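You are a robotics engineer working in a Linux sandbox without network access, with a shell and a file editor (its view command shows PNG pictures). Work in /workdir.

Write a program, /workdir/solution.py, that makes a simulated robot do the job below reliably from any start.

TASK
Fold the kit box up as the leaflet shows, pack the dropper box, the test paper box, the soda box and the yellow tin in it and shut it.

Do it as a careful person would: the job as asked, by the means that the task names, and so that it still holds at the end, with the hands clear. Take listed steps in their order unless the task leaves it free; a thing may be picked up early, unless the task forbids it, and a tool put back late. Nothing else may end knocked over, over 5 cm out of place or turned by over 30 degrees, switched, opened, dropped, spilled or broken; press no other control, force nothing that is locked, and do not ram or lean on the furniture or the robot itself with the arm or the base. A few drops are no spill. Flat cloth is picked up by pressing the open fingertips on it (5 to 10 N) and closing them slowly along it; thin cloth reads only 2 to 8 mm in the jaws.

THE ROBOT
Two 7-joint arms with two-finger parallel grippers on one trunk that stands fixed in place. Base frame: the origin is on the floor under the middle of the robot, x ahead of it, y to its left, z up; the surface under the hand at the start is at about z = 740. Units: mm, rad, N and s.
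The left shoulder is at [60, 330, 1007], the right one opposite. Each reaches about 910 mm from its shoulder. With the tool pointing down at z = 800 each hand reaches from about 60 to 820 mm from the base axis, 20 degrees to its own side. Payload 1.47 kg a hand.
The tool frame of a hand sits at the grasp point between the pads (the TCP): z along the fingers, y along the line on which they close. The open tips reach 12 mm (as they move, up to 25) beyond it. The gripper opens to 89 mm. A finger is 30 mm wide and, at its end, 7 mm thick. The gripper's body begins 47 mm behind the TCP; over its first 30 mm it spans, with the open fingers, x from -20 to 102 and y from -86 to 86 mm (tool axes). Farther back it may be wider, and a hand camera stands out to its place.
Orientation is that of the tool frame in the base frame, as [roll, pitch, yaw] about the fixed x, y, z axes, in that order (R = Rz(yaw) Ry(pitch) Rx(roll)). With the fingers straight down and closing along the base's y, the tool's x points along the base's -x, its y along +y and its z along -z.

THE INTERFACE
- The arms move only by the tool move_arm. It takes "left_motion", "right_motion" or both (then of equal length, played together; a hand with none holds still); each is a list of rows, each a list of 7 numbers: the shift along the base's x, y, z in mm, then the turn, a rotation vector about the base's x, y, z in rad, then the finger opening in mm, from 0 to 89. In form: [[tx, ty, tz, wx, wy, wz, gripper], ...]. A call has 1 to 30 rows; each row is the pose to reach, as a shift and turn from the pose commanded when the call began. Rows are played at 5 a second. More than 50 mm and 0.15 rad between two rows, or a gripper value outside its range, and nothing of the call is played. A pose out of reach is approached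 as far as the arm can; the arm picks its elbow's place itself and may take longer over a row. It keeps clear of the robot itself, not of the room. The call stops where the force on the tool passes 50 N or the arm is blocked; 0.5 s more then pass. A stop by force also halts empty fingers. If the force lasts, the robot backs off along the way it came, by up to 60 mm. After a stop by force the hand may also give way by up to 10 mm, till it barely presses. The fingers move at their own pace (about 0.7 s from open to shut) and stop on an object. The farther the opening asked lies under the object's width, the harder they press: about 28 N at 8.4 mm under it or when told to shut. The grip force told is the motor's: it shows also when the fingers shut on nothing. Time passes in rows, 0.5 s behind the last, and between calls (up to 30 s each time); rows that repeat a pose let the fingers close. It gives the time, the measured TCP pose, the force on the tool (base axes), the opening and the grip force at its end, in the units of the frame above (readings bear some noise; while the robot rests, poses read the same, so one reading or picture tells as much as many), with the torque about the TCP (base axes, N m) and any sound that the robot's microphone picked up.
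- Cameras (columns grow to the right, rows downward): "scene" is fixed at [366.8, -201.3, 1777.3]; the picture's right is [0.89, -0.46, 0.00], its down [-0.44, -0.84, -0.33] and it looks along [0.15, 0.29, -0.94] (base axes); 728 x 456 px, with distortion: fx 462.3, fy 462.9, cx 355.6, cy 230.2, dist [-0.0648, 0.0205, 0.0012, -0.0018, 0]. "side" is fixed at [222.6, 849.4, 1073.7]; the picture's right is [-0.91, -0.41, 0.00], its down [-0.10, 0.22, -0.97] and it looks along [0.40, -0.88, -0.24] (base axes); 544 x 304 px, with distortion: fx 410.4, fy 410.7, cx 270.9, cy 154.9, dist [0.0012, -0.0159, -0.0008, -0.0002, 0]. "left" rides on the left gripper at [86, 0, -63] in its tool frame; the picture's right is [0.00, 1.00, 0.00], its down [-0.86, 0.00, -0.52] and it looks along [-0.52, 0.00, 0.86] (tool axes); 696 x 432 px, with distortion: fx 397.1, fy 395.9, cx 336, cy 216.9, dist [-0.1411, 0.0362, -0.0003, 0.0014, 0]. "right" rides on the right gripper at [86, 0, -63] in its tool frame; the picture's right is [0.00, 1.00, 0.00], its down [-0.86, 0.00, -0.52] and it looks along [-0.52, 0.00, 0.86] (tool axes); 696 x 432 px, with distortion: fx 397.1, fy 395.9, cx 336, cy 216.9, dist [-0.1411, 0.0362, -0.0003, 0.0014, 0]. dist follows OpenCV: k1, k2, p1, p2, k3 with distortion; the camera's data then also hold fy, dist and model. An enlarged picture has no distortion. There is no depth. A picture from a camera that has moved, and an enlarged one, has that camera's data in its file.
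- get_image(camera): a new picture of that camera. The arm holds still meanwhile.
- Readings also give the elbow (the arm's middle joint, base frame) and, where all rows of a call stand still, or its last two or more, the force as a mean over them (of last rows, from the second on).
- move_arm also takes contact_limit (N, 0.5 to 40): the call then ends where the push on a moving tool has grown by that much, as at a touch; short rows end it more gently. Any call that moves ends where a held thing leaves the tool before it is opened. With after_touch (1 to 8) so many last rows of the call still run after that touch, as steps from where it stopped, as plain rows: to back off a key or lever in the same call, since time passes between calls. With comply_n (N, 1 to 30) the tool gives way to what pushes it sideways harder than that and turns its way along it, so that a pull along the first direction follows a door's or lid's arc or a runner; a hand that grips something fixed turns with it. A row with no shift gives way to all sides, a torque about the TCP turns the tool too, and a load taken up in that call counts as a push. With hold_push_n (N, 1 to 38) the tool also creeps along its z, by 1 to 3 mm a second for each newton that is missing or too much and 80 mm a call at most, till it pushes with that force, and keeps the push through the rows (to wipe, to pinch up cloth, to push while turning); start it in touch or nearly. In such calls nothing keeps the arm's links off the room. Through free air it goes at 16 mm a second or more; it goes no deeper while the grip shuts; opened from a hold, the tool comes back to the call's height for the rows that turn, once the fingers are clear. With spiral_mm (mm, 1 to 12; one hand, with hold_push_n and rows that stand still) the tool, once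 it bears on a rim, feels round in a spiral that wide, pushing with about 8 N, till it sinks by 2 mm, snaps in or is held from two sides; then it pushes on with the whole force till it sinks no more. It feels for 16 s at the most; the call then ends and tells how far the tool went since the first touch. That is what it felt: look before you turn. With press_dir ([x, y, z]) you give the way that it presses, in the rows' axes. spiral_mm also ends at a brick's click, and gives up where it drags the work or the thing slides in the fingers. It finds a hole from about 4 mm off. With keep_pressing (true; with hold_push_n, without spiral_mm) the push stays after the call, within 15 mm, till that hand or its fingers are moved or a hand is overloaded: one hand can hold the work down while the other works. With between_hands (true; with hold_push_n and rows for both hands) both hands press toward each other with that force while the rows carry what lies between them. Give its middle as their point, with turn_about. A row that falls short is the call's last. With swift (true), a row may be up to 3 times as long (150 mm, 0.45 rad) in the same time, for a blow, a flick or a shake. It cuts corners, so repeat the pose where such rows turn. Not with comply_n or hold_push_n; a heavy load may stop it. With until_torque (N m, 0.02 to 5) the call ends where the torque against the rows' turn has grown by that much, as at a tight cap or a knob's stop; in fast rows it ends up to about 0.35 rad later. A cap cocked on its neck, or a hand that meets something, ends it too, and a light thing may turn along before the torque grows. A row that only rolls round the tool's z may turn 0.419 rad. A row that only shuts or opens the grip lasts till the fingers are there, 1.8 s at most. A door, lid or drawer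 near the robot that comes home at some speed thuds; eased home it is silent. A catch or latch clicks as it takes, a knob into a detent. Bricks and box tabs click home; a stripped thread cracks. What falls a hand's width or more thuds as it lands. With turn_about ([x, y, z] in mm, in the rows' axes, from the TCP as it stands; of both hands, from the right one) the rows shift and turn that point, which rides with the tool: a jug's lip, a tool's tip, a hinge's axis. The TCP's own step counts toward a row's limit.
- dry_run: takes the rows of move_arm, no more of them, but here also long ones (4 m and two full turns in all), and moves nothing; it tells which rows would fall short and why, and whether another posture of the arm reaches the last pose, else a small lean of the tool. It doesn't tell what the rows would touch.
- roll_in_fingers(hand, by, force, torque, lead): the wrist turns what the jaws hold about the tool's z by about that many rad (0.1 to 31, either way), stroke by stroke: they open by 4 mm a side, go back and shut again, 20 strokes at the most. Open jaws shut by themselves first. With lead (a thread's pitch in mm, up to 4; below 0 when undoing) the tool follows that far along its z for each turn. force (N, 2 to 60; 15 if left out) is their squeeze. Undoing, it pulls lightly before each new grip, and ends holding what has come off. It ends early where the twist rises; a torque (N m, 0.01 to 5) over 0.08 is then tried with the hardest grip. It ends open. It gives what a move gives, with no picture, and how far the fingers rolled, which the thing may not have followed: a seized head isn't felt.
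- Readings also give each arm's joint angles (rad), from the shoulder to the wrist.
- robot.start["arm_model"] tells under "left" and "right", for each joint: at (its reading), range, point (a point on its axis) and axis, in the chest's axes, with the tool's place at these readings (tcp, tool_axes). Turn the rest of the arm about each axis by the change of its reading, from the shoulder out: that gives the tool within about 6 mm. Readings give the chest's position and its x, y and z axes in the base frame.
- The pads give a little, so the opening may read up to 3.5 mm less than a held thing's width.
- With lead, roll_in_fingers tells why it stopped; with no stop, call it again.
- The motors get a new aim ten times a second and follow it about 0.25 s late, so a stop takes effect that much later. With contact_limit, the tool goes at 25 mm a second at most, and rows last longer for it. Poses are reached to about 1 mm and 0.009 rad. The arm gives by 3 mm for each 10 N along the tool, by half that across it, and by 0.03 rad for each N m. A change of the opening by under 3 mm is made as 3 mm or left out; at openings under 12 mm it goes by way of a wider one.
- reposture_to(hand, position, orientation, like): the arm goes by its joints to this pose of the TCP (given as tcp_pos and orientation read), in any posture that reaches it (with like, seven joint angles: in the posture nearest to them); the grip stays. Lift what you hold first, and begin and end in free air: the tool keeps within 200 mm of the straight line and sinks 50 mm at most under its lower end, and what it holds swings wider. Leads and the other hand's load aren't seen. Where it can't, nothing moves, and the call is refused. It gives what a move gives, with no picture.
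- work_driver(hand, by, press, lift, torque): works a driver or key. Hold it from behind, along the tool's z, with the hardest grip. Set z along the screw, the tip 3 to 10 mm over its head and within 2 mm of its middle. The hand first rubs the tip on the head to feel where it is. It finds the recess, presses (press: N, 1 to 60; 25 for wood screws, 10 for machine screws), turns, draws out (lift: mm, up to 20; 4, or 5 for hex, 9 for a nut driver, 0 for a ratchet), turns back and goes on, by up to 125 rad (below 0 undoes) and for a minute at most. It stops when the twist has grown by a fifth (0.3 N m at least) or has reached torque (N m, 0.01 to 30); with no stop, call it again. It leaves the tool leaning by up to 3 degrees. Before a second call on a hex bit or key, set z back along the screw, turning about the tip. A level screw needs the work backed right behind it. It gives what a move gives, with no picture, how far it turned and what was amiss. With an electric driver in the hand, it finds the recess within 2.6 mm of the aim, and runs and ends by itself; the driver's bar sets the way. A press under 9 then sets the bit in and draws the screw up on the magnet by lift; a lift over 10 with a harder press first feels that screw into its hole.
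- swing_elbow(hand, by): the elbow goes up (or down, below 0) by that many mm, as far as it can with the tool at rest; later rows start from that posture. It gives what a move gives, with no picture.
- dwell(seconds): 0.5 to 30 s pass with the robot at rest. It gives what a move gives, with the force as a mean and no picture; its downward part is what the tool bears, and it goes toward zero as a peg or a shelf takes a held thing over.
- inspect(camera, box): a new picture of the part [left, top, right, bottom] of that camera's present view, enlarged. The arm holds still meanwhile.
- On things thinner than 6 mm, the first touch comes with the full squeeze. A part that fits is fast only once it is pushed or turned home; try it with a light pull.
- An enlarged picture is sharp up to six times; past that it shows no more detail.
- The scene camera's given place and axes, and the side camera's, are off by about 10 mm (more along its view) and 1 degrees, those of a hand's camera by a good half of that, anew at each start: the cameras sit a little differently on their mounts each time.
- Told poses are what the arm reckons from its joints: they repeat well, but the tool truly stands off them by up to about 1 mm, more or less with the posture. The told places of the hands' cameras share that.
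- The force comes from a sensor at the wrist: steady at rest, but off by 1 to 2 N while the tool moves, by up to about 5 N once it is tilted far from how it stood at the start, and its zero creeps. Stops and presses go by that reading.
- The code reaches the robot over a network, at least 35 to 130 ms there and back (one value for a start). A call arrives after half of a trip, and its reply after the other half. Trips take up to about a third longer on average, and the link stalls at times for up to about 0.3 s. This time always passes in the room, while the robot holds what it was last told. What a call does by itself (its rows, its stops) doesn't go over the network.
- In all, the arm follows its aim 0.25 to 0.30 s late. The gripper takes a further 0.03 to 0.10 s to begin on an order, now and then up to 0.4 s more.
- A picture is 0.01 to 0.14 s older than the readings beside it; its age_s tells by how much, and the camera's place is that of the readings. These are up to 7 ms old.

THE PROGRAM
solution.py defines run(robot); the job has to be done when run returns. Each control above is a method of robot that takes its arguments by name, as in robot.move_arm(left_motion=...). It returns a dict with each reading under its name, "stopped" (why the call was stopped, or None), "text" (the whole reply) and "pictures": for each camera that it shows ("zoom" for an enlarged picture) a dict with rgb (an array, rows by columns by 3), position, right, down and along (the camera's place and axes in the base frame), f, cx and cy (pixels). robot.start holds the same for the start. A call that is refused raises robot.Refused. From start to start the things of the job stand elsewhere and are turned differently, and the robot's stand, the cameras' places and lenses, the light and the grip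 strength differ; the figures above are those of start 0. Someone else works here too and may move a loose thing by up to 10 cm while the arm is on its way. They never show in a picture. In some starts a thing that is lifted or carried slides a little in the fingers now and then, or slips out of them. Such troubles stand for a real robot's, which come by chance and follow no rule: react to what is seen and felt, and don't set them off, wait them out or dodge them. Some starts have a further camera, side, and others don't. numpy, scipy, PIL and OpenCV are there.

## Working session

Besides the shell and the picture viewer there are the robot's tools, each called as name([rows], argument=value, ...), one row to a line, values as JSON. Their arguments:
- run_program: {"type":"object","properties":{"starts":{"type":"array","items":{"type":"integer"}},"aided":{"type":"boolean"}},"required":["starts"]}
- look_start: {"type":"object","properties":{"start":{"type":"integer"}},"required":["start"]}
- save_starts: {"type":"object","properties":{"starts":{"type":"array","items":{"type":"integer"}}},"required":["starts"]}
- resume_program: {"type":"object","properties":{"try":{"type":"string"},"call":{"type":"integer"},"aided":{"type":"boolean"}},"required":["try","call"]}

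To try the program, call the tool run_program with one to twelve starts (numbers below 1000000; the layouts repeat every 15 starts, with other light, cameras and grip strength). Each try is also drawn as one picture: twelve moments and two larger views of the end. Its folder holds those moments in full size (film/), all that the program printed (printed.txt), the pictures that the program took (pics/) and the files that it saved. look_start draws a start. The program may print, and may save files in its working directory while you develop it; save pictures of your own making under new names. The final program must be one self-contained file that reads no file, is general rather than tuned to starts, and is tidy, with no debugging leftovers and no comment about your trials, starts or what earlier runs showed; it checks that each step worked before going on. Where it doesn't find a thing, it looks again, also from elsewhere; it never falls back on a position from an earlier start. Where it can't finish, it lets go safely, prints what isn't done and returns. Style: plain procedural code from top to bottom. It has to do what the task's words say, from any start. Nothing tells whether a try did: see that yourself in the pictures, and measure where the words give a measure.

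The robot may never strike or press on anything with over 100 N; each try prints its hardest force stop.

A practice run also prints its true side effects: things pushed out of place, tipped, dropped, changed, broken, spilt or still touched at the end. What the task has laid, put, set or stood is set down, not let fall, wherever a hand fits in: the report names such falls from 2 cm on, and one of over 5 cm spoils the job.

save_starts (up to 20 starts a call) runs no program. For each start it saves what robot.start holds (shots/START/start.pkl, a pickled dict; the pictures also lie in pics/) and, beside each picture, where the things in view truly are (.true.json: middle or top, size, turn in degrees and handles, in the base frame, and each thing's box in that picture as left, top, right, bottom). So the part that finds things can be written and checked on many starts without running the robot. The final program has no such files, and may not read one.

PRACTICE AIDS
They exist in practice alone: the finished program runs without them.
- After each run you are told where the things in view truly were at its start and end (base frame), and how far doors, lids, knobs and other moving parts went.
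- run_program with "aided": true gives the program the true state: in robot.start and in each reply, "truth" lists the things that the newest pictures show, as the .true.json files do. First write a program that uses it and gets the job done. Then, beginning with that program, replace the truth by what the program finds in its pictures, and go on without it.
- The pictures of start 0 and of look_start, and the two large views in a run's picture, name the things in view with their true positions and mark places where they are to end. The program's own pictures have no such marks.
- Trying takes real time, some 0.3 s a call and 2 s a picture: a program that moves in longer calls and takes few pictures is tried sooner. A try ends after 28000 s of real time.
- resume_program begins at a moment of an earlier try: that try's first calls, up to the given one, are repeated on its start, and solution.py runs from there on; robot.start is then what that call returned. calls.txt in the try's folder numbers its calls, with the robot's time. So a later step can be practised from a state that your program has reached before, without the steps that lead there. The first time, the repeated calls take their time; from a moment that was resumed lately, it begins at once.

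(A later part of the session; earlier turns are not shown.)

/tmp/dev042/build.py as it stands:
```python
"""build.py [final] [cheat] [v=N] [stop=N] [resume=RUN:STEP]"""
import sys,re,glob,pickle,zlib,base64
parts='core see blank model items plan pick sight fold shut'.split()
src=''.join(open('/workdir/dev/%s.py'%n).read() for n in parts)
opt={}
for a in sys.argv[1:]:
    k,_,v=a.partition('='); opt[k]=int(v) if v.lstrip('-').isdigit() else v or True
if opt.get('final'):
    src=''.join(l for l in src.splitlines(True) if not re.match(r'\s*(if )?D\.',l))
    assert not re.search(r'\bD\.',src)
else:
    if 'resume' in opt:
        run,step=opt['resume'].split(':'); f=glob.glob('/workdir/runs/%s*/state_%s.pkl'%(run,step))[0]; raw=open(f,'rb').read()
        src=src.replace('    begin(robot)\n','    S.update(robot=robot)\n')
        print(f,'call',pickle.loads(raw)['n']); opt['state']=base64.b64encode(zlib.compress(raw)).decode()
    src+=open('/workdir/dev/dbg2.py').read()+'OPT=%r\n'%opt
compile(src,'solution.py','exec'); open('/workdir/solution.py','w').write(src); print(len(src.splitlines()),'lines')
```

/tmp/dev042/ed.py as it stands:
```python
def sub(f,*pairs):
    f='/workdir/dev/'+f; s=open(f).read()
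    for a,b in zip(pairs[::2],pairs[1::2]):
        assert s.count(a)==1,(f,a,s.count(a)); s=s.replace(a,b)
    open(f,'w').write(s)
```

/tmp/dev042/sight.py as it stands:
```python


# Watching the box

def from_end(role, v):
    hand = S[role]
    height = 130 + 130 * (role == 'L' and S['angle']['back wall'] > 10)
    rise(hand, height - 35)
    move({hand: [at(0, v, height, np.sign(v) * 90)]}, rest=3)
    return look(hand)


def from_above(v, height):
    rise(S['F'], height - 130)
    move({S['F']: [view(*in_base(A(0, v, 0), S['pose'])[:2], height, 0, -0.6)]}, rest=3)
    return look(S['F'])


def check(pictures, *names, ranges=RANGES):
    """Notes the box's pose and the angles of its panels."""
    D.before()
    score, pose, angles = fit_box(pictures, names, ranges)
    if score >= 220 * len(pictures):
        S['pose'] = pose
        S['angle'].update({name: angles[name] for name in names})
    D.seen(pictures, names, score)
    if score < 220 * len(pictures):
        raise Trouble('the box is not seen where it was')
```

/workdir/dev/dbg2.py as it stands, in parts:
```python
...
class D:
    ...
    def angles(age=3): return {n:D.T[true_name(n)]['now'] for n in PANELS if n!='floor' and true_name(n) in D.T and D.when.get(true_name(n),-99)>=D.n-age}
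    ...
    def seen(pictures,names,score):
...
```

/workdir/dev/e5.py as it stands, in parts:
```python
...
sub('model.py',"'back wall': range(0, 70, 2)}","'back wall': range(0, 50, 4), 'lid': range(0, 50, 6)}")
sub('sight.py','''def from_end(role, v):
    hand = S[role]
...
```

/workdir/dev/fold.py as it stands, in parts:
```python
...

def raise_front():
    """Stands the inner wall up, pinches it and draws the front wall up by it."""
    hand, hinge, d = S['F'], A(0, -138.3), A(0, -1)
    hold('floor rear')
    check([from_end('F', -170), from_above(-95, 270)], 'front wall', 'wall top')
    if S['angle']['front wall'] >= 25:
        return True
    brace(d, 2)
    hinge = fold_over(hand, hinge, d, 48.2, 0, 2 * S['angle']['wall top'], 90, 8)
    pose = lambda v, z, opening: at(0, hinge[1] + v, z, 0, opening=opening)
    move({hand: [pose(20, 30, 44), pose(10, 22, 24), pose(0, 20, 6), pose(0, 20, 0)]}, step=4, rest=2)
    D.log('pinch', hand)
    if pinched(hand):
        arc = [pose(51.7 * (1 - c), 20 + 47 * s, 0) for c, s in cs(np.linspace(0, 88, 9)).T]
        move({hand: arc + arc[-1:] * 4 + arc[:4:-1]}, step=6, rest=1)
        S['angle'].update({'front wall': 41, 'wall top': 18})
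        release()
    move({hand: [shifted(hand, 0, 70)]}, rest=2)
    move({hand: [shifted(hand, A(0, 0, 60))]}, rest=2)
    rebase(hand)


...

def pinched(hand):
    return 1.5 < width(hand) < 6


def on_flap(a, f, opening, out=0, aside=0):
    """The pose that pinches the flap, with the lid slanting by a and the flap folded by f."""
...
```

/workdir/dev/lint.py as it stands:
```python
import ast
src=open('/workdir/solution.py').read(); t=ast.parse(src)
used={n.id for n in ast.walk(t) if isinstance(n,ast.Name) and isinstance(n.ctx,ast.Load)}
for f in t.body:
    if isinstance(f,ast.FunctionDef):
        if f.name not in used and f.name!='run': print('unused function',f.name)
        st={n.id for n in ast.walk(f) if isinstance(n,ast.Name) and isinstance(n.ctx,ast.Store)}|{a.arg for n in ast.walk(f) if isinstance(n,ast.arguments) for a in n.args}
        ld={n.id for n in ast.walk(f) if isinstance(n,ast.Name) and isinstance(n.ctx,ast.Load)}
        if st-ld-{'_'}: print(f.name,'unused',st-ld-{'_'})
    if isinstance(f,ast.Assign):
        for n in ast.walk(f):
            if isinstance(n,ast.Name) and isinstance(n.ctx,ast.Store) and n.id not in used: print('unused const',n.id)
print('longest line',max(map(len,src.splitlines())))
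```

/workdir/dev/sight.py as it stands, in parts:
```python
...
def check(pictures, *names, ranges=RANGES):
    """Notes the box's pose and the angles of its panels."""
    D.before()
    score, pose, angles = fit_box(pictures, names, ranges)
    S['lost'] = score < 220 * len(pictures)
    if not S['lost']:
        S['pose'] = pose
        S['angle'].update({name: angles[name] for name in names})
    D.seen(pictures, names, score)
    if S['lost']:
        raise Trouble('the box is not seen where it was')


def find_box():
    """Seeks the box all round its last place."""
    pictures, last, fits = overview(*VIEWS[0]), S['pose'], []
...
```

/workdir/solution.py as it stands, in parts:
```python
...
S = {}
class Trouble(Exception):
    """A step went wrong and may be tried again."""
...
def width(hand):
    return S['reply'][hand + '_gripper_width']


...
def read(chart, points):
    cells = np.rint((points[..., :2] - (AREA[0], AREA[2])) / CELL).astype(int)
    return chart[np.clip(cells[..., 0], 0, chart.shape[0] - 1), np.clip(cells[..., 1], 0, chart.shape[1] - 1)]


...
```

```bash
cd /workdir/dev; python3 - <<'E'
from ed import sub
sub('sight.py', """    if not S['lost']:
        S['pose'] = pose
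        S['angle'].update({name: angles[name] for name in names})
    D.seen(pictures, names, score)
    if S['lost']:
        raise Trouble('the box is not seen where it was')
""", """    if S['lost']:
        raise Trouble('the box is not seen where it was')
    S['pose'] = pose
    S['angle'].update({name: angles[name] for name in names})
    D.seen(pictures, names, score)
""")
sub('fold.py', """def pinched(hand):
    return 1.5 < width(hand) < 6


""", "")
sub('fold.py', """def raise_front():""", """def pinched(hand):
    return 1.5 < width(hand) < 6


def raise_front():""")
E
python3 build.py final; python3 lint.py; cp ../solution.py final051.py; grep -n "D\.\|truth\|open(" ../solution.py; python3 -c "
import ast;ast.parse(open('../solution.py').read())"; cd ..; python3 -c "import solution"
```

```text
1591 lines
longest line 143
```

run_program(starts=[87,88,89,90,91,92,93,94,95,96,97,98])

```text
start 87: the program ran to its end; ended at 1272 s after 439 calls; force stops 0; side effects: none; picture: runs/051_start87/film.png
truly, at the start (base frame, mm): kit box middle [600.0, 22.0, 741.0], turned 19.0 degrees; dropper box middle [656.0, -242.0, 750.0], turned 168.0 degrees; kit box inside top [600.0, 24.0, 743.0], turned 19.0 degrees; test paper box middle [609.0, 367.0, 749.0], turned -87.0 degrees; soda box middle [738.0, -269.0, 750.0], turned -97.0 degrees; yellow tin middle [766.0, 242.0, 749.0], turned -81.0 degrees; small crucible middle [560.0, -641.0, 754.0], turned -90.0 degrees; small crucible middle [560.0, -711.0, 754.0], turned -90.0 degrees; silica gel tin middle [545.0, -561.0, 746.0], turned -90.0 degrees; kit box left lid wing middle [439.0, 200.0, 741.0], turned to 0.0 degrees (shut 90.0, open 0.0); kit box lid middle [531.0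, 227.0, 741.0], turned to -0.0 degrees (shut 90.0, open 0.0); kit box lid flap middle [499.0, 323.0, 741.0], turned to 0.0 degrees (shut 90.0, open 0.0); kit box left back ear middle [465.0, 93.0, 741.0], turned to 0.0 degrees (shut 90.0, open 0.0); kit box back wall middle [565.0, 127.0, 741.0], turned to -0.0 degrees (shut 90.0, open 0.0); kit box right lid wing middle [621.0, 261.0, 741.0], turned to 0.0 degrees (shut 90.0, open 0.0); crucible shelf middle [660.0, -561.0, 754.0], turned -20.0 degrees
truly, at the end (base frame, mm): kit box middle [555.0, -77.0, 741.0], turned -2.0 degrees; dropper box middle [530.0, -39.0, 753.0], turned 178.0 degrees; kit box inside top [555.0, -75.0, 743.0], turned -2.0 degrees; test paper box middle [520.0, -96.0, 752.0], turned -2.0 degrees; soda box middle [589.0, -99.0, 753.0], turned 178.0 degrees; yellow tin middle [599.0, -38.0, 752.0], turned -83.0 degrees; clothes peg middle [545.0, 506.0, 745.0], turned -70.0 degrees; peg pot middle [660.0, 491.0, 760.0], turned -90.0 degrees; silica gel tin middle [545.0, -561.0, 746.0], turned -90.0 degrees; crucible shelf middle [660.0, -561.0, 754.0], turned -20.0 degrees; small crucible middle [560.0, -641.0, 754.0], turned -90.0 degrees; kit box wall top middle [552.0, -160.0, 790.0], turned to 82.2 degrees (shut 90.0, open 0.0); kit box front wall middle [552.0, -164.0, 766.0], turned to 89.5 degrees (shut 90.0, open 0.0); kit box inner wall middle [553.0, -157.0, 767.0], turned to 96.9 degrees (shut 90.0, open 0.0); kit box left front ear middle [500.0, -158.0, 766.0], turned to 89.6 degrees (shut 90.0, open 0.0); kit box right front ear middle [605.0, -162.0, 766.0], turned to 89.6 degrees (shut 90.0, open 0.0)
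truly, parts that move: kit box left lid wing turns from 90 (shut) to 0 (open) degrees: 0 at the start, -0.9 to 147.3 on the way, 87.8 at the end; kit box lid turns from 90 (shut) to 0 (open) degrees: -0 at the start, -0.8 to 93.8 on the way, 93.8 at the end; kit box lid flap turns from 90 (shut) to 0 (open) degrees: 0 at the start, -34.1 to 101.3 on the way, 85.9 at the end; kit box left back ear turns from 90 (shut) to 0 (open) degrees: 0 at the start, -10.1 to 155.1 on the way, 89.7 at the end; kit box back wall turns from 90 (shut) to 0 (open) degrees: -0 at the start, -0.1 to 90.5 on the way, 87.5 at the end; kit box right lid wing turns from 90 (shut) to 0 (open) degrees: 0 at the start, -1.5 to 147.7 on the way, 88.1 at the end; kit box left front ear turns from 90 (shut) to 0 (open) degrees: -0 at the start, -10.2 to 149.1 on the way, 89.6 at the end; kit box inner wall turns from 90 (shut) to 0 (open) degrees: 0 at the start, -0.4 to 109.9 on the way, 96.9 at the end
bringing the blank into reach: the dropper box is not in the jaws
The kit box is folded, packed and shut.

start 88: the program ran to its end; ended at 1254 s after 433 calls; force stops 0; side effects: none; picture: runs/051_start88/film.png
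truly, at the start (base frame, mm): kit box middle [596.0, 74.0, 741.0], turned -167.0 degrees; dropper box middle [636.0, -329.0, 750.0], turned 43.0 degrees; kit box inside top [596.0, 73.0, 743.0], turned -167.0 degrees; test paper box middle [683.0, 359.0, 749.0], turned 41.0 degrees; soda box middle [745.0, -355.0, 750.0], turned -161.0 degrees; yellow tin middle [693.0, 281.0, 749.0], turned 84.0 degrees; kit box right back ear middle [517.0, -56.0, 741.0], turned to 0.0 degrees (shut 90.0, open 0.0); kit box right lid wing middle [551.0, -161.0, 741.0], turned to 0.0 degrees (shut 90.0, open 0.0); kit box right front ear middle [468.0, 161.0, 741.0], turned to -0.0 degrees (shut 90.0, open 0.0); kit box right side middle [493.0, 51.0, 741.0], turned to 0.0 degrees (shut 90.0, open 0.0); kit box back wall middle [620.0, -34.0, 741.0], turned to -0.0 degrees (shut 90.0, open 0.0); kit box lid middle [643.0, -137.0, 741.0], turned to 0.0 degrees (shut 90.0, open 0.0); kit box inner wall middle [560.0, 235.0, 741.0], turned to 0.0 degrees (shut 90.0, open 0.0); kit box wall top middle [566.0, 209.0, 741.0], turned to -0.0 degrees (shut 90.0, open 0.0); kit box front wall middle [572.0, 182.0, 741.0], turned to -0.0 degrees (shut 90.0, open 0.0); kit box lid flap middle [665.0, -235.0, 741.0], turned to 0.0 degrees (shut 90.0, open 0.0)
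truly, at the end (base frame, mm): kit box middle [501.0, 78.0, 741.0], turned -178.0 degrees; dropper box middle [475.0, 40.0, 753.0], turned 1.0 degrees; kit box inside top [501.0, 76.0, 743.0], turned -178.0 degrees; test paper box middle [466.0, 97.0, 752.0], turned -179.0 degrees; soda box middle [534.0, 99.0, 753.0], turned -178.0 degrees; yellow tin middle [546.0, 39.0, 752.0], turned 87.0 degrees; peg pot middle [610.0, 491.0, 760.0], turned -90.0 degrees; clothes peg middle [495.0, 506.0, 745.0], turned -70.0 degrees; silica gel tin middle [495.0, -561.0, 746.0], turned -90.0 degrees; crucible shelf middle [610.0, -561.0, 754.0], turned -20.0 degrees; small crucible middle [510.0, -641.0, 754.0], turned -90.0 degrees; kit box wall top middle [498.0, 162.0, 790.0], turned to 88.0 degrees (shut 90.0, open 0.0); kit box left front ear middle [551.0, 163.0, 766.0], turned to 89.6 degrees (shut 90.0, open 0.0); kit box front wall middle [498.0, 165.0, 766.0], turned to 89.4 degrees (shut 90.0, open 0.0); kit box inner wall middle [498.0, 158.0, 766.0], turned to 91.2 degrees (shut 90.0, open 0.0); kit box lid flap middle [499.0, 153.0, 766.0], turned to 85.6 degrees (shut 90.0, open 0.0)
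truly, parts that move: kit box right back ear turns from 90 (shut) to 0 (open) degrees: 0 at the start, -8.8 to 154.3 on the way, 89.4 at the end; kit box right lid wing turns from 90 (shut) to 0 (open) degrees: 0 at the start, -0.1 to 146.6 on the way, 87.8 at the end; kit box right front ear turns from 90 (shut) to 0 (open) degrees: -0 at the start, -8.8 to 147.6 on the way, 89.6 at the end; kit box right side turns from 90 (shut) to 0 (open) degrees: 0 at the start, -0.4 to 138.8 on the way, 89.5 at the end; kit box back wall turns from 90 (shut) to 0 (open) degrees: -0 at the start, -0.2 to 90.5 on the way, 87.4 at the end; kit box lid turns from 90 (shut) to 0 (open) degrees: 0 at the start, -0.8 to 94.1 on the way, 94.1 at the end; kit box inner wall turns from 90 (shut) to 0 (open) degrees: 0 at the start, 0 to 109.8 on the way, 91.2 at the end; kit box wall top turns from 90 (shut) to 0 (open) degrees: -0 at the start, -0 to 97.6 on the way, 88 at the end
The kit box is folded, packed and shut.

start 89: the program ran to its end; ended at 1190 s after 431 calls; force stops 0; side effects: none; picture: runs/051_start89/film.png
truly, at the start (base frame, mm): kit box middle [604.0, -87.0, 741.0], turned -157.0 degrees; dropper box middle [485.0, -305.0, 750.0], turned -64.0 degrees; kit box inside top [605.0, -89.0, 743.0], turned -157.0 degrees; test paper box middle [683.0, 257.0, 749.0], turned -74.0 degrees; soda box middle [525.0, -402.0, 750.0], turned -53.0 degrees; yellow tin middle [736.0, 138.0, 749.0], turned -19.0 degrees; kit box inner wall middle [540.0, 65.0, 741.0], turned to 0.0 degrees (shut 90.0, open 0.0); kit box wall top middle [550.0, 40.0, 741.0], turned to -0.0 degrees (shut 90.0, open 0.0); kit box right front ear middle [463.0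, -25.0, 741.0], turned to -0.0 degrees (shut 90.0, open 0.0); kit box front wall middle [561.0, 15.0, 741.0], turned to -0.0 degrees (shut 90.0, open 0.0); kit box left front ear middle [657.0, 57.0, 741.0], turned to -0.0 degrees (shut 90.0, open 0.0); kit box right side middle [507.0, -129.0, 741.0], turned to 0.0 degrees (shut 90.0, open 0.0); kit box left side middle [701.0, -46.0, 741.0], turned to 0.0 degrees (shut 90.0, open 0.0); kit box right back ear middle [550.0, -230.0, 741.0], turned to 0.0 degrees (shut 90.0, open 0.0); kit box right lid wing middle [602.0, -327.0, 741.0], turned to 0.0 degrees (shut 90.0, open 0.0); kit box back wall middle [647.0, -189.0, 741.0], turned to -0.0 degrees (shut 90.0, open 0.0)
truly, at the end (base frame, mm): kit box middle [506.0, 81.0, 741.0], turned -179.0 degrees; dropper box middle [482.0, 44.0, 753.0], turned 2.0 degrees; kit box inside top [506.0, 80.0, 743.0], turned -179.0 degrees; test paper box middle [472.0, 100.0, 752.0], turned 1.0 degrees; soda box middle [541.0, 102.0, 753.0], turned -178.0 degrees; yellow tin middle [551.0, 41.0, 752.0], turned -17.0 degrees; peg pot middle [610.0, 441.0, 760.0], turned -90.0 degrees; clothes peg middle [495.0, 456.0, 745.0], turned -70.0 degrees; silica gel tin middle [495.0, -611.0, 746.0], turned -90.0 degrees; crucible shelf middle [610.0, -611.0, 754.0], turned -20.0 degrees; kit box wall top middle [504.0, 165.0, 790.0], turned to 88.7 degrees (shut 90.0, open 0.0); kit box left front ear middle [556.0, 166.0, 766.0], turned to 89.6 degrees (shut 90.0, open 0.0); kit box front wall middle [504.0, 168.0, 766.0], turned to 89.4 degrees (shut 90.0, open 0.0); kit box inner wall middle [504.0, 161.0, 766.0], turned to 90.5 degrees (shut 90.0, open 0.0); kit box lid flap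 middle [504.0, 157.0, 765.0], turned to 85.7 degrees (shut 90.0, open 0.0); kit box right front ear middle [451.0, 163.0, 766.0], turned to 89.6 degrees (shut 90.0, open 0.0)
truly, parts that move: kit box inner wall turns from 90 (shut) to 0 (open) degrees: 0 at the start, 0 to 108.7 on the way, 90.5 at the end; kit box wall top turns from 90 (shut) to 0 (open) degrees: -0 at the start, -0.1 to 97.9 on the way, 88.7 at the end; kit box right front ear turns from 90 (shut) to 0 (open) degrees: -0 at the start, -10.9 to 144.9 on the way, 89.6 at the end; kit box front wall turns from 90 (shut) to 0 (open) degrees: -0 at the start, -0.1 to 90.4 on the way, 89.4 at the end; kit box left front ear turns from 90 (shut) to 0 (open) degrees: -0 at the start, -5 to 148.6 on the way, 89.6 at the end; kit box right side turns from 90 (shut) to 0 (open) degrees: 0 at the start, -0.1 to 139.8 on the way, 89.5 at the end; kit box left side turns from 90 (shut) to 0 (open) degrees: 0 at the start, 0 to 137 on the way, 89.5 at the end; kit box right back ear turns from 90 (shut) to 0 (open) degrees: 0 at the start, -10.9 to 154.8 on the way, 89.7 at the end
The kit box is folded, packed and shut.

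start 90: the program ran to its end; ended at 1296 s after 469 calls; force stops 0; side effects: none; picture: runs/051_start90/film.png
truly, at the start (base frame, mm): kit box middle [609.0, 100.0, 741.0], turned 164.0 degrees; dropper box middle [558.0, -312.0, 750.0], turned -155.0 degrees; kit box inside top [609.0, 98.0, 743.0], turned 164.0 degrees; test paper box middle [485.0, 311.0, 749.0], turned -23.0 degrees; soda box middle [737.0, -159.0, 750.0], turned 178.0 degrees; yellow tin middle [592.0, 348.0, 749.0], turned 76.0 degrees; kit box right lid wing middle [457.0, -85.0, 741.0], turned to 0.0 degrees (shut 90.0, open 0.0); kit box lid flap middle [521.0, -205.0, 741.0], turned to 0.0 degrees (shut 90.0, open 0.0); kit box lid middle [549.0, -108.0, 741.0], turned to 0.0 degrees (shut 90.0, open 0.0); kit box right back ear middle [478.0, 23.0, 741.0], turned to 0.0 degrees (shut 90.0, open 0.0); kit box back wall middle [579.0, -7.0, 741.0], turned to -0.0 degrees (shut 90.0, open 0.0); kit box left lid wing middle [640.0, -138.0, 741.0], turned to 0.0 degrees (shut 90.0, open 0.0); kit box right front ear middle [539.0, 237.0, 741.0], turned to -0.0 degrees (shut 90.0, open 0.0); kit box right side middle [508.0, 129.0, 741.0], turned to 0.0 degrees (shut 90.0, open 0.0); kit box left back ear middle [680.0, -35.0, 741.0], turned to 0.0 degrees (shut 90.0, open 0.0); kit box front wall middle [640.0, 206.0, 741.0], turned to -0.0 degrees (shut 90.0, open 0.0)
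truly, at the end (base frame, mm): kit box middle [503.0, 85.0, 741.0], turned -180.0 degrees; dropper box middle [475.0, 49.0, 753.0], turned -179.0 degrees; kit box inside top [503.0, 84.0, 743.0], turned -180.0 degrees; test paper box middle [470.0, 106.0, 752.0], turned 1.0 degrees; soda box middle [537.0, 107.0, 753.0], turned -179.0 degrees; yellow tin middle [548.0, 47.0, 752.0], turned 78.0 degrees; peg pot middle [610.0, 491.0, 760.0], turned -90.0 degrees; clothes peg middle [495.0, 506.0, 745.0], turned -70.0 degrees; silica gel tin middle [495.0, -561.0, 746.0], turned -90.0 degrees; crucible shelf middle [610.0, -561.0, 754.0], turned -20.0 degrees; kit box wall top middle [502.0, 169.0, 790.0], turned to 88.4 degrees (shut 90.0, open 0.0); small crucible middle [510.0, -641.0, 754.0], turned -90.0 degrees; kit box front wall middle [502.0, 172.0, 766.0], turned to 89.4 degrees (shut 90.0, open 0.0); kit box left front ear middle [555.0, 169.0, 766.0], turned to 89.6 degrees (shut 90.0, open 0.0); kit box inner wall middle [502.0, 165.0, 766.0], turned to 90.8 degrees (shut 90.0, open 0.0); kit box lid flap middle [502.0, 160.0, 766.0], turned to 85.6 degrees (shut 90.0, open 0.0)
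truly, parts that move: kit box right lid wing turns from 90 (shut) to 0 (open) degrees: 0 at the start, 0 to 147.2 on the way, 87.9 at the end; kit box lid flap turns from 90 (shut) to 0 (open) degrees: 0 at the start, -34.9 to 101.5 on the way, 85.6 at the end; kit box lid turns from 90 (shut) to 0 (open) degrees: 0 at the start, -0.8 to 94.1 on the way, 94.1 at the end; kit box right back ear turns from 90 (shut) to 0 (open) degrees: 0 at the start, -9.2 to 155.3 on the way, 89.4 at the end; kit box back wall turns from 90 (shut) to 0 (open) degrees: -0 at the start, -0.9 to 90.5 on the way, 87.4 at the end; kit box left lid wing turns from 90 (shut) to 0 (open) degrees: 0 at the start, -2 to 147.1 on the way, 87.8 at the end; kit box right front ear turns from 90 (shut) to 0 (open) degrees: -0 at the start, -9.3 to 145.2 on the way, 89.6 at the end; kit box right side turns from 90 (shut) to 0 (open) degrees: 0 at the start, -0.2 to 139 on the way, 89.5 at the end
The kit box is folded, packed and shut.

start 91: the program ran to its end; ended at 1279 s after 444 calls; force stops 0; side effects: none; picture: runs/051_start91/film.png
truly, at the start (base frame, mm): kit box middle [567.0, 30.0, 741.0], turned -21.0 degrees; dropper box middle [487.0, -230.0, 750.0], turned 58.0 degrees; kit box inside top [568.0, 32.0, 743.0], turned -21.0 degrees; test paper box middle [530.0, 385.0, 749.0], turned -45.0 degrees; soda box middle [735.0, -245.0, 750.0], turned 71.0 degrees; yellow tin middle [730.0, 427.0, 749.0], turned 12.0 degrees; kit box left lid wing middle [558.0, 270.0, 741.0], turned to 0.0 degrees (shut 90.0, open 0.0); kit box lid middle [646.0, 232.0, 741.0], turned to 0.0 degrees (shut 90.0, open 0.0); kit box left back ear middle [509.0, 172.0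, 741.0], turned to 0.0 degrees (shut 90.0, open 0.0); kit box back wall middle [608.0, 134.0, 741.0], turned to -0.0 degrees (shut 90.0, open 0.0); kit box lid flap middle [683.0, 326.0, 741.0], turned to 0.0 degrees (shut 90.0, open 0.0); kit box right lid wing middle [736.0, 200.0, 741.0], turned to 0.0 degrees (shut 90.0, open 0.0); kit box left side middle [469.0, 69.0, 741.0], turned to 0.0 degrees (shut 90.0, open 0.0); kit box right back ear middle [706.0, 94.0, 741.0], turned to 0.0 degrees (shut 90.0, open 0.0); kit box left front ear middle [428.0, -36.0, 741.0], turned to -0.0 degrees (shut 90.0, open 0.0); kit box inner wall middle [507.0, -123.0, 741.0], turned to 0.0 degrees (shut 90.0, open 0.0)
truly, at the end (base frame, mm): kit box middle [504.0, -71.0, 741.0], turned -6.0 degrees; dropper box middle [480.0, -32.0, 753.0], turned -5.0 degrees; kit box inside top [504.0, -69.0, 743.0], turned -6.0 degrees; test paper box middle [470.0, -89.0, 752.0], turned -6.0 degrees; soda box middle [536.0, -95.0, 753.0], turned -6.0 degrees; yellow tin middle [552.0, -36.0, 752.0], turned 5.0 degrees; silica gel tin middle [495.0, -461.0, 746.0], turned -90.0 degrees; crucible shelf middle [610.0, -461.0, 754.0], turned -20.0 degrees; small crucible middle [510.0, -541.0, 754.0], turned -90.0 degrees; peg pot middle [610.0, 591.0, 760.0], turned -90.0 degrees; small crucible middle [510.0, -611.0, 754.0], turned -90.0 degrees; clothes peg middle [495.0, 606.0, 745.0], turned -70.0 degrees; desiccator bowl middle [660.0, -601.0, 770.0], turned -90.0 degrees; desiccator lid middle [760.0, -471.0, 765.0], turned -90.0 degrees; kit box wall top middle [496.0, -154.0, 789.0], turned to 91.6 degrees (shut 90.0, open 0.0); kit box right front ear middle [548.0, -159.0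, 766.0], turned to 89.6 degrees (shut 90.0, open 0.0)
truly, parts that move: kit box left lid wing turns from 90 (shut) to 0 (open) degrees: 0 at the start, 0 to 147.3 on the way, 87.8 at the end; kit box lid turns from 90 (shut) to 0 (open) degrees: 0 at the start, -0.9 to 94.1 on the way, 94.1 at the end; kit box left back ear turns from 90 (shut) to 0 (open) degrees: 0 at the start, -9.1 to 154.2 on the way, 89.4 at the end; kit box back wall turns from 90 (shut) to 0 (open) degrees: -0 at the start, -0.1 to 90.5 on the way, 87.4 at the end; kit box lid flap turns from 90 (shut) to 0 (open) degrees: 0 at the start, -35.1 to 101.6 on the way, 85.6 at the end; kit box right lid wing turns from 90 (shut) to 0 (open) degrees: 0 at the start, 0 to 146.8 on the way, 87.8 at the end; kit box left side turns from 90 (shut) to 0 (open) degrees: 0 at the start, 0 to 138.9 on the way, 89.5 at the end; kit box right back ear turns from 90 (shut) to 0 (open) degrees: 0 at the start, -4.6 to 151.2 on the way, 89.4 at the end
The kit box is folded, packed and shut.

start 92: the program ran to its end; ended at 1149 s after 397 calls; force stops 0; side effects: none; picture: runs/051_start92/film.png
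truly, at the start (base frame, mm): kit box middle [500.0, 9.0, 741.0], turned 153.0 degrees; dropper box middle [622.0, -401.0, 750.0], turned -53.0 degrees; kit box inside top [499.0, 8.0, 743.0], turned 153.0 degrees; test paper box middle [538.0, 276.0, 749.0], turned 130.0 degrees; soda box middle [670.0, -293.0, 750.0], turned 52.0 degrees; yellow tin middle [722.0, 227.0, 749.0], turned -89.0 degrees; kit box lid middle [403.0, -184.0, 741.0], turned to -0.0 degrees (shut 90.0, open 0.0); kit box right front ear middle [456.0, 157.0, 741.0], turned to -0.0 degrees (shut 90.0, open 0.0); kit box back wall middle [450.0, -90.0, 741.0], turned to -0.0 degrees (shut 90.0, open 0.0); kit box left lid wing middle [486.0, -230.0, 741.0], turned to 0.0 degrees (shut 90.0, open 0.0); kit box left back ear middle [544.0, -137.0, 741.0], turned to 0.0 degrees (shut 90.0, open 0.0); kit box right lid wing middle [316.0, -144.0, 741.0], turned to 0.0 degrees (shut 90.0, open 0.0); kit box lid flap middle [357.0, -274.0, 741.0], turned to 0.0 degrees (shut 90.0, open 0.0); kit box right back ear middle [356.0, -42.0, 741.0], turned to 0.0 degrees (shut 90.0, open 0.0); kit box right side middle [405.0, 57.0, 741.0], turned to 0.0 degrees (shut 90.0, open 0.0); kit box front wall middle [550.0, 108.0, 741.0], turned to -0.0 degrees (shut 90.0, open 0.0)
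truly, at the end (base frame, mm): kit box middle [456.0, 27.0, 741.0], turned -178.0 degrees; dropper box middle [430.0, -11.0, 753.0], turned -177.0 degrees; kit box inside top [456.0, 26.0, 743.0], turned -178.0 degrees; test paper box middle [422.0, 46.0, 752.0], turned -177.0 degrees; soda box middle [488.0, 48.0, 753.0], turned 3.0 degrees; yellow tin middle [501.0, -12.0, 752.0], turned -86.0 degrees; peg pot middle [560.0, 441.0, 760.0], turned -90.0 degrees; clothes peg middle [445.0, 456.0, 745.0], turned -70.0 degrees; crucible shelf middle [560.0, -611.0, 754.0], turned -20.0 degrees; silica gel tin middle [445.0, -611.0, 746.0], turned -90.0 degrees; desiccator lid middle [710.0, -621.0, 765.0], turned -90.0 degrees; small crucible middle [460.0, -691.0, 754.0], turned -90.0 degrees; kit box wall top middle [452.0, 111.0, 790.0], turned to 86.4 degrees (shut 90.0, open 0.0); kit box left front ear middle [505.0, 113.0, 766.0], turned to 89.6 degrees (shut 90.0, open 0.0); kit box front wall middle [452.0, 114.0, 766.0], turned to 89.4 degrees (shut 90.0, open 0.0); kit box inner wall middle [453.0, 107.0, 766.0], turned to 92.8 degrees (shut 90.0, open 0.0)
truly, parts that move: kit box lid turns from 90 (shut) to 0 (open) degrees: -0 at the start, -0.5 to 94.2 on the way, 94.2 at the end; kit box right front ear turns from 90 (shut) to 0 (open) degrees: -0 at the start, -9 to 146.9 on the way, 89.6 at the end; kit box back wall turns from 90 (shut) to 0 (open) degrees: -0 at the start, -0.1 to 90.5 on the way, 87.5 at the end; kit box left lid wing turns from 90 (shut) to 0 (open) degrees: 0 at the start, 0 to 147.2 on the way, 87.8 at the end; kit box left back ear turns from 90 (shut) to 0 (open) degrees: 0 at the start, -5.5 to 151.4 on the way, 89.5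 at the end; kit box right lid wing turns from 90 (shut) to 0 (open) degrees: 0 at the start, -1.9 to 146.9 on the way, 87.8 at the end; kit box lid flap turns from 90 (shut) to 0 (open) degrees: 0 at the start, -35.3 to 101.4 on the way, 85.5 at the end; kit box right back ear turns from 90 (shut) to 0 (open) degrees: 0 at the start, -8.9 to 154.4 on the way, 89.5 at the end
The kit box is folded, packed and shut.

start 93: the program ran to its end; ended at 1168 s after 406 calls; force stops 0; side effects: none; picture: runs/051_start93/film.png
truly, at the start (base frame, mm): kit box middle [546.0, -1.0, 741.0], turned 17.0 degrees; dropper box middle [813.0, -287.0, 750.0], turned 89.0 degrees; kit box inside top [545.0, 0.0, 743.0], turned 17.0 degrees; test paper box middle [657.0, 230.0, 749.0], turned 116.0 degrees; soda box middle [547.0, -315.0, 750.0], turned 31.0 degrees; yellow tin middle [630.0, 339.0, 749.0], turned -72.0 degrees; kit box left lid wing middle [391.0, 181.0, 741.0], turned to 0.0 degrees (shut 90.0, open 0.0); kit box lid middle [483.0, 206.0, 741.0], turned to -0.0 degrees (shut 90.0, open 0.0); kit box lid flap middle [454.0, 302.0, 741.0], turned to 0.0 degrees (shut 90.0, open 0.0); kit box left back ear middle [413.0, 73.0, 741.0], turned to 0.0 degrees (shut 90.0, open 0.0); kit box back wall middle [514.0, 105.0, 741.0], turned to -0.0 degrees (shut 90.0, open 0.0); kit box left front ear middle [477.0, -140.0, 741.0], turned to -0.0 degrees (shut 90.0, open 0.0); kit box right lid wing middle [573.0, 236.0, 741.0], turned to 0.0 degrees (shut 90.0, open 0.0); kit box right back ear middle [615.0, 135.0, 741.0], turned to 0.0 degrees (shut 90.0, open 0.0); kit box left side middle [445.0, -32.0, 741.0], turned to 0.0 degrees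 (shut 90.0, open 0.0); kit box inner wall middle [594.0, -159.0, 741.0], turned to 0.0 degrees (shut 90.0, open 0.0)
truly, at the end (base frame, mm): kit box middle [505.0, -63.0, 741.0], turned -1.0 degrees; dropper box middle [479.0, -27.0, 753.0], turned -1.0 degrees; kit box inside top [505.0, -61.0, 743.0], turned -1.0 degrees; test paper box middle [471.0, -86.0, 752.0], turned -1.0 degrees; soda box middle [540.0, -86.0, 753.0], turned -1.0 degrees; yellow tin middle [549.0, -25.0, 752.0], turned -73.0 degrees; silica gel tin middle [495.0, -511.0, 746.0], turned -90.0 degrees; crucible shelf middle [610.0, -511.0, 754.0], turned -20.0 degrees; peg pot middle [610.0, 541.0, 760.0], turned -90.0 degrees; clothes peg middle [495.0, 556.0, 745.0], turned -70.0 degrees; small crucible middle [510.0, -591.0, 754.0], turned -90.0 degrees; desiccator lid middle [760.0, -521.0, 765.0], turned -90.0 degrees; kit box wall top middle [504.0, -147.0, 790.0], turned to 81.7 degrees (shut 90.0, open 0.0); desiccator bowl middle [660.0, -651.0, 770.0], turned -90.0 degrees; kit box front wall middle [504.0, -150.0, 766.0], turned to 89.5 degrees (shut 90.0, open 0.0); kit box right front ear middle [556.0, -147.0, 766.0], turned to 89.6 degrees (shut 90.0, open 0.0)
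truly, parts that move: kit box left lid wing turns from 90 (shut) to 0 (open) degrees: 0 at the start, -2.7 to 146.9 on the way, 87.8 at the end; kit box lid turns from 90 (shut) to 0 (open) degrees: -0 at the start, -0.7 to 94.3 on the way, 94.3 at the end; kit box lid flap turns from 90 (shut) to 0 (open) degrees: 0 at the start, -38.5 to 101.9 on the way, 85.4 at the end; kit box left back ear turns from 90 (shut) to 0 (open) degrees: 0 at the start, -10.8 to 151.2 on the way, 89.7 at the end; kit box back wall turns from 90 (shut) to 0 (open) degrees: -0 at the start, -0.1 to 90.5 on the way, 87.5 at the end; kit box left front ear turns from 90 (shut) to 0 (open) degrees: -0 at the start, -10.9 to 148.6 on the way, 89.6 at the end; kit box right lid wing turns from 90 (shut) to 0 (open) degrees: 0 at the start, 0 to 147.3 on the way, 87.9 at the end; kit box right back ear turns from 90 (shut) to 0 (open) degrees: 0 at the start, -4.8 to 153.8 on the way, 89.7 at the end
The kit box is folded, packed and shut.

start 94: the program ran to its end; ended at 1074 s after 380 calls; force stops 0; side effects: none; picture: runs/051_start94/film.png
truly, at the start (base frame, mm): kit box middle [606.0, 69.0, 741.0], turned 174.0 degrees; dropper box middle [648.0, -390.0, 750.0], turned 141.0 degrees; kit box inside top [606.0, 68.0, 743.0], turned 174.0 degrees; test paper box middle [811.0, 210.0, 749.0], turned -107.0 degrees; soda box middle [786.0, -48.0, 750.0], turned 138.0 degrees; yellow tin middle [492.0, 278.0, 749.0], turned -19.0 degrees; kit box right lid wing middle [486.0, -138.0, 741.0], turned to 0.0 degrees (shut 90.0, open 0.0); kit box right front ear middle [513.0, 193.0, 741.0], turned to -0.0 degrees (shut 90.0, open 0.0); kit box right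 back ear middle [489.0, -28.0, 741.0], turned to 0.0 degrees (shut 90.0, open 0.0); kit box lid middle [582.0, -146.0, 741.0], turned to 0.0 degrees (shut 90.0, open 0.0); kit box wall top middle [621.0, 207.0, 741.0], turned to -0.0 degrees (shut 90.0, open 0.0); kit box front wall middle [618.0, 180.0, 741.0], turned to -0.0 degrees (shut 90.0, open 0.0); kit box inner wall middle [624.0, 234.0, 741.0], turned to 0.0 degrees (shut 90.0, open 0.0); kit box right side middle [501.0, 81.0, 741.0], turned to 0.0 degrees (shut 90.0, open 0.0); kit box back wall middle [593.0, -41.0, 741.0], turned to -0.0 degrees (shut 90.0, open 0.0); kit box lid flap middle [571.0, -246.0, 741.0], turned to 0.0 degrees (shut 90.0, open 0.0)
truly, at the end (base frame, mm): kit box middle [560.0, 17.0, 741.0], turned -179.0 degrees; dropper box middle [534.0, -21.0, 753.0], turned 2.0 degrees; kit box inside top [560.0, 15.0, 743.0], turned -179.0 degrees; test paper box middle [522.0, 37.0, 752.0], turned -178.0 degrees; soda box middle [592.0, 36.0, 753.0], turned -179.0 degrees; yellow tin middle [604.0, -19.0, 752.0], turned -17.0 degrees; clothes peg middle [545.0, 456.0, 745.0], turned -70.0 degrees; peg pot middle [660.0, 441.0, 760.0], turned -90.0 degrees; silica gel tin middle [545.0, -611.0, 746.0], turned -90.0 degrees; crucible shelf middle [660.0, -611.0, 754.0], turned -20.0 degrees; small crucible middle [560.0, -691.0, 754.0], turned -90.0 degrees; kit box wall top middle [558.0, 100.0, 789.0], turned to 91.3 degrees (shut 90.0, open 0.0); kit box front wall middle [558.0, 104.0, 766.0], turned to 89.4 degrees (shut 90.0, open 0.0); kit box right front ear middle [505.0, 99.0, 766.0], turned to 89.6 degrees (shut 90.0, open 0.0); kit box inner wall middle [558.0, 96.0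, 766.0], turned to 87.8 degrees (shut 90.0, open 0.0); kit box left front ear middle [610.0, 102.0, 766.0], turned to 89.6 degrees (shut 90.0, open 0.0)
truly, parts that move: kit box right lid wing turns from 90 (shut) to 0 (open) degrees: 0 at the start, 0 to 147.3 on the way, 87.9 at the end; kit box right front ear turns from 90 (shut) to 0 (open) degrees: -0 at the start, -7.9 to 149.7 on the way, 89.6 at the end; kit box right back ear turns from 90 (shut) to 0 (open) degrees: 0 at the start, -7.9 to 155.7 on the way, 89.4 at the end; kit box lid turns from 90 (shut) to 0 (open) degrees: 0 at the start, -0.8 to 94.2 on the way, 94.2 at the end; kit box wall top turns from 90 (shut) to 0 (open) degrees: -0 at the start, -0.1 to 98.6 on the way, 91.3 at the end; kit box front wall turns from 90 (shut) to 0 (open) degrees: -0 at the start, -0.2 to 90.7 on the way, 89.4 at the end; kit box inner wall turns from 90 (shut) to 0 (open) degrees: 0 at the start, 0 to 109 on the way, 87.8 at the end; kit box right side turns from 90 (shut) to 0 (open) degrees: 0 at the start, -0.1 to 138.3 on the way, 89.5 at the end
The kit box is folded, packed and shut.

start 95: the program ran to its end; ended at 1119 s after 394 calls; force stops 0; side effects: none; picture: runs/051_start95/film.png
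truly, at the start (base frame, mm): kit box middle [631.0, 114.0, 741.0], turned -177.0 degrees; dropper box middle [666.0, -342.0, 750.0], turned -174.0 degrees; kit box inside top [631.0, 112.0, 743.0], turned -177.0 degrees; test paper box middle [488.0, 331.0, 749.0], turned -132.0 degrees; soda box middle [462.0, -425.0, 750.0], turned -86.0 degrees; yellow tin middle [768.0, 315.0, 749.0], turned -132.0 degrees; kit box right front ear middle [520.0, 221.0, 741.0], turned to -0.0 degrees (shut 90.0, open 0.0); kit box right side middle [525.0, 109.0, 741.0], turned to 0.0 degrees (shut 90.0, open 0.0); kit box right lid wing middle [545.0, -110.0, 741.0], turned to 0.0 degrees (shut 90.0, open 0.0); kit box front wall middle [625.0, 224.0, 741.0], turned to -0.0 degrees (shut 90.0, open 0.0); kit box wall top middle [624.0, 252.0, 741.0], turned to -0.0 degrees (shut 90.0, open 0.0); kit box right back ear middle [530.0, -1.0, 741.0], turned to 0.0 degrees (shut 90.0, open 0.0); kit box inner wall middle [623.0, 279.0, 741.0], turned to 0.0 degrees (shut 90.0, open 0.0); kit box lid flap middle [646.0, -203.0, 741.0], turned to 0.0 degrees (shut 90.0, open 0.0); kit box lid middle [641.0, -102.0, 741.0], turned to 0.0 degrees (shut 90.0, open 0.0); kit box back wall middle [636.0, 3.0, 741.0], turned to -0.0 degrees (shut 90.0, open 0.0)
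truly, at the end (base frame, mm): kit box middle [505.0, 56.0, 741.0], turned -178.0 degrees; dropper box middle [480.0, 20.0, 753.0], turned -178.0 degrees; kit box inside top [505.0, 54.0, 743.0], turned -178.0 degrees; test paper box middle [471.0, 76.0, 752.0], turned 1.0 degrees; soda box middle [538.0, 78.0, 753.0], turned -179.0 degrees; yellow tin middle [551.0, 18.0, 752.0], turned -129.0 degrees; peg pot middle [610.0, 491.0, 760.0], turned -90.0 degrees; clothes peg middle [495.0, 506.0, 745.0], turned -70.0 degrees; silica gel tin middle [495.0, -561.0, 746.0], turned -90.0 degrees; crucible shelf middle [610.0, -561.0, 754.0], turned -20.0 degrees; small crucible middle [510.0, -641.0, 754.0], turned -90.0 degrees; kit box wall top middle [503.0, 140.0, 790.0], turned to 88.2 degrees (shut 90.0, open 0.0); desiccator lid middle [760.0, -571.0, 765.0], turned -90.0 degrees; kit box left front ear middle [555.0, 141.0, 766.0], turned to 89.6 degrees (shut 90.0, open 0.0); kit box front wall middle [503.0, 143.0, 766.0], turned to 89.4 degrees (shut 90.0, open 0.0); kit box inner wall middle [503.0, 136.0, 766.0], turned to 91.0 degrees (shut 90.0, open 0.0)
truly, parts that move: kit box right front ear turns from 90 (shut) to 0 (open) degrees: -0 at the start, -8 to 145.8 on the way, 89.6 at the end; kit box right side turns from 90 (shut) to 0 (open) degrees: 0 at the start, -0.2 to 138.4 on the way, 89.5 at the end; kit box right lid wing turns from 90 (shut) to 0 (open) degrees: 0 at the start, 0 to 147.1 on the way, 87.8 at the end; kit box front wall turns from 90 (shut) to 0 (open) degrees: -0 at the start, -0.1 to 89.9 on the way, 89.4 at the end; kit box wall top turns from 90 (shut) to 0 (open) degrees: -0 at the start, -0.1 to 97.4 on the way, 88.2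 at the end; kit box right back ear turns from 90 (shut) to 0 (open) degrees: 0 at the start, -7.9 to 155.3 on the way, 89.5 at the end; kit box inner wall turns from 90 (shut) to 0 (open) degrees: 0 at the start, 0 to 109.4 on the way, 91 at the end; kit box lid flap turns from 90 (shut) to 0 (open) degrees: 0 at the start, -36 to 101.6 on the way, 85.7 at the end
The kit box is folded, packed and shut.

start 96: the program ran to its end; ended at 1189 s after 425 calls; force stops 0; side effects: none; picture: runs/051_start96/film.png
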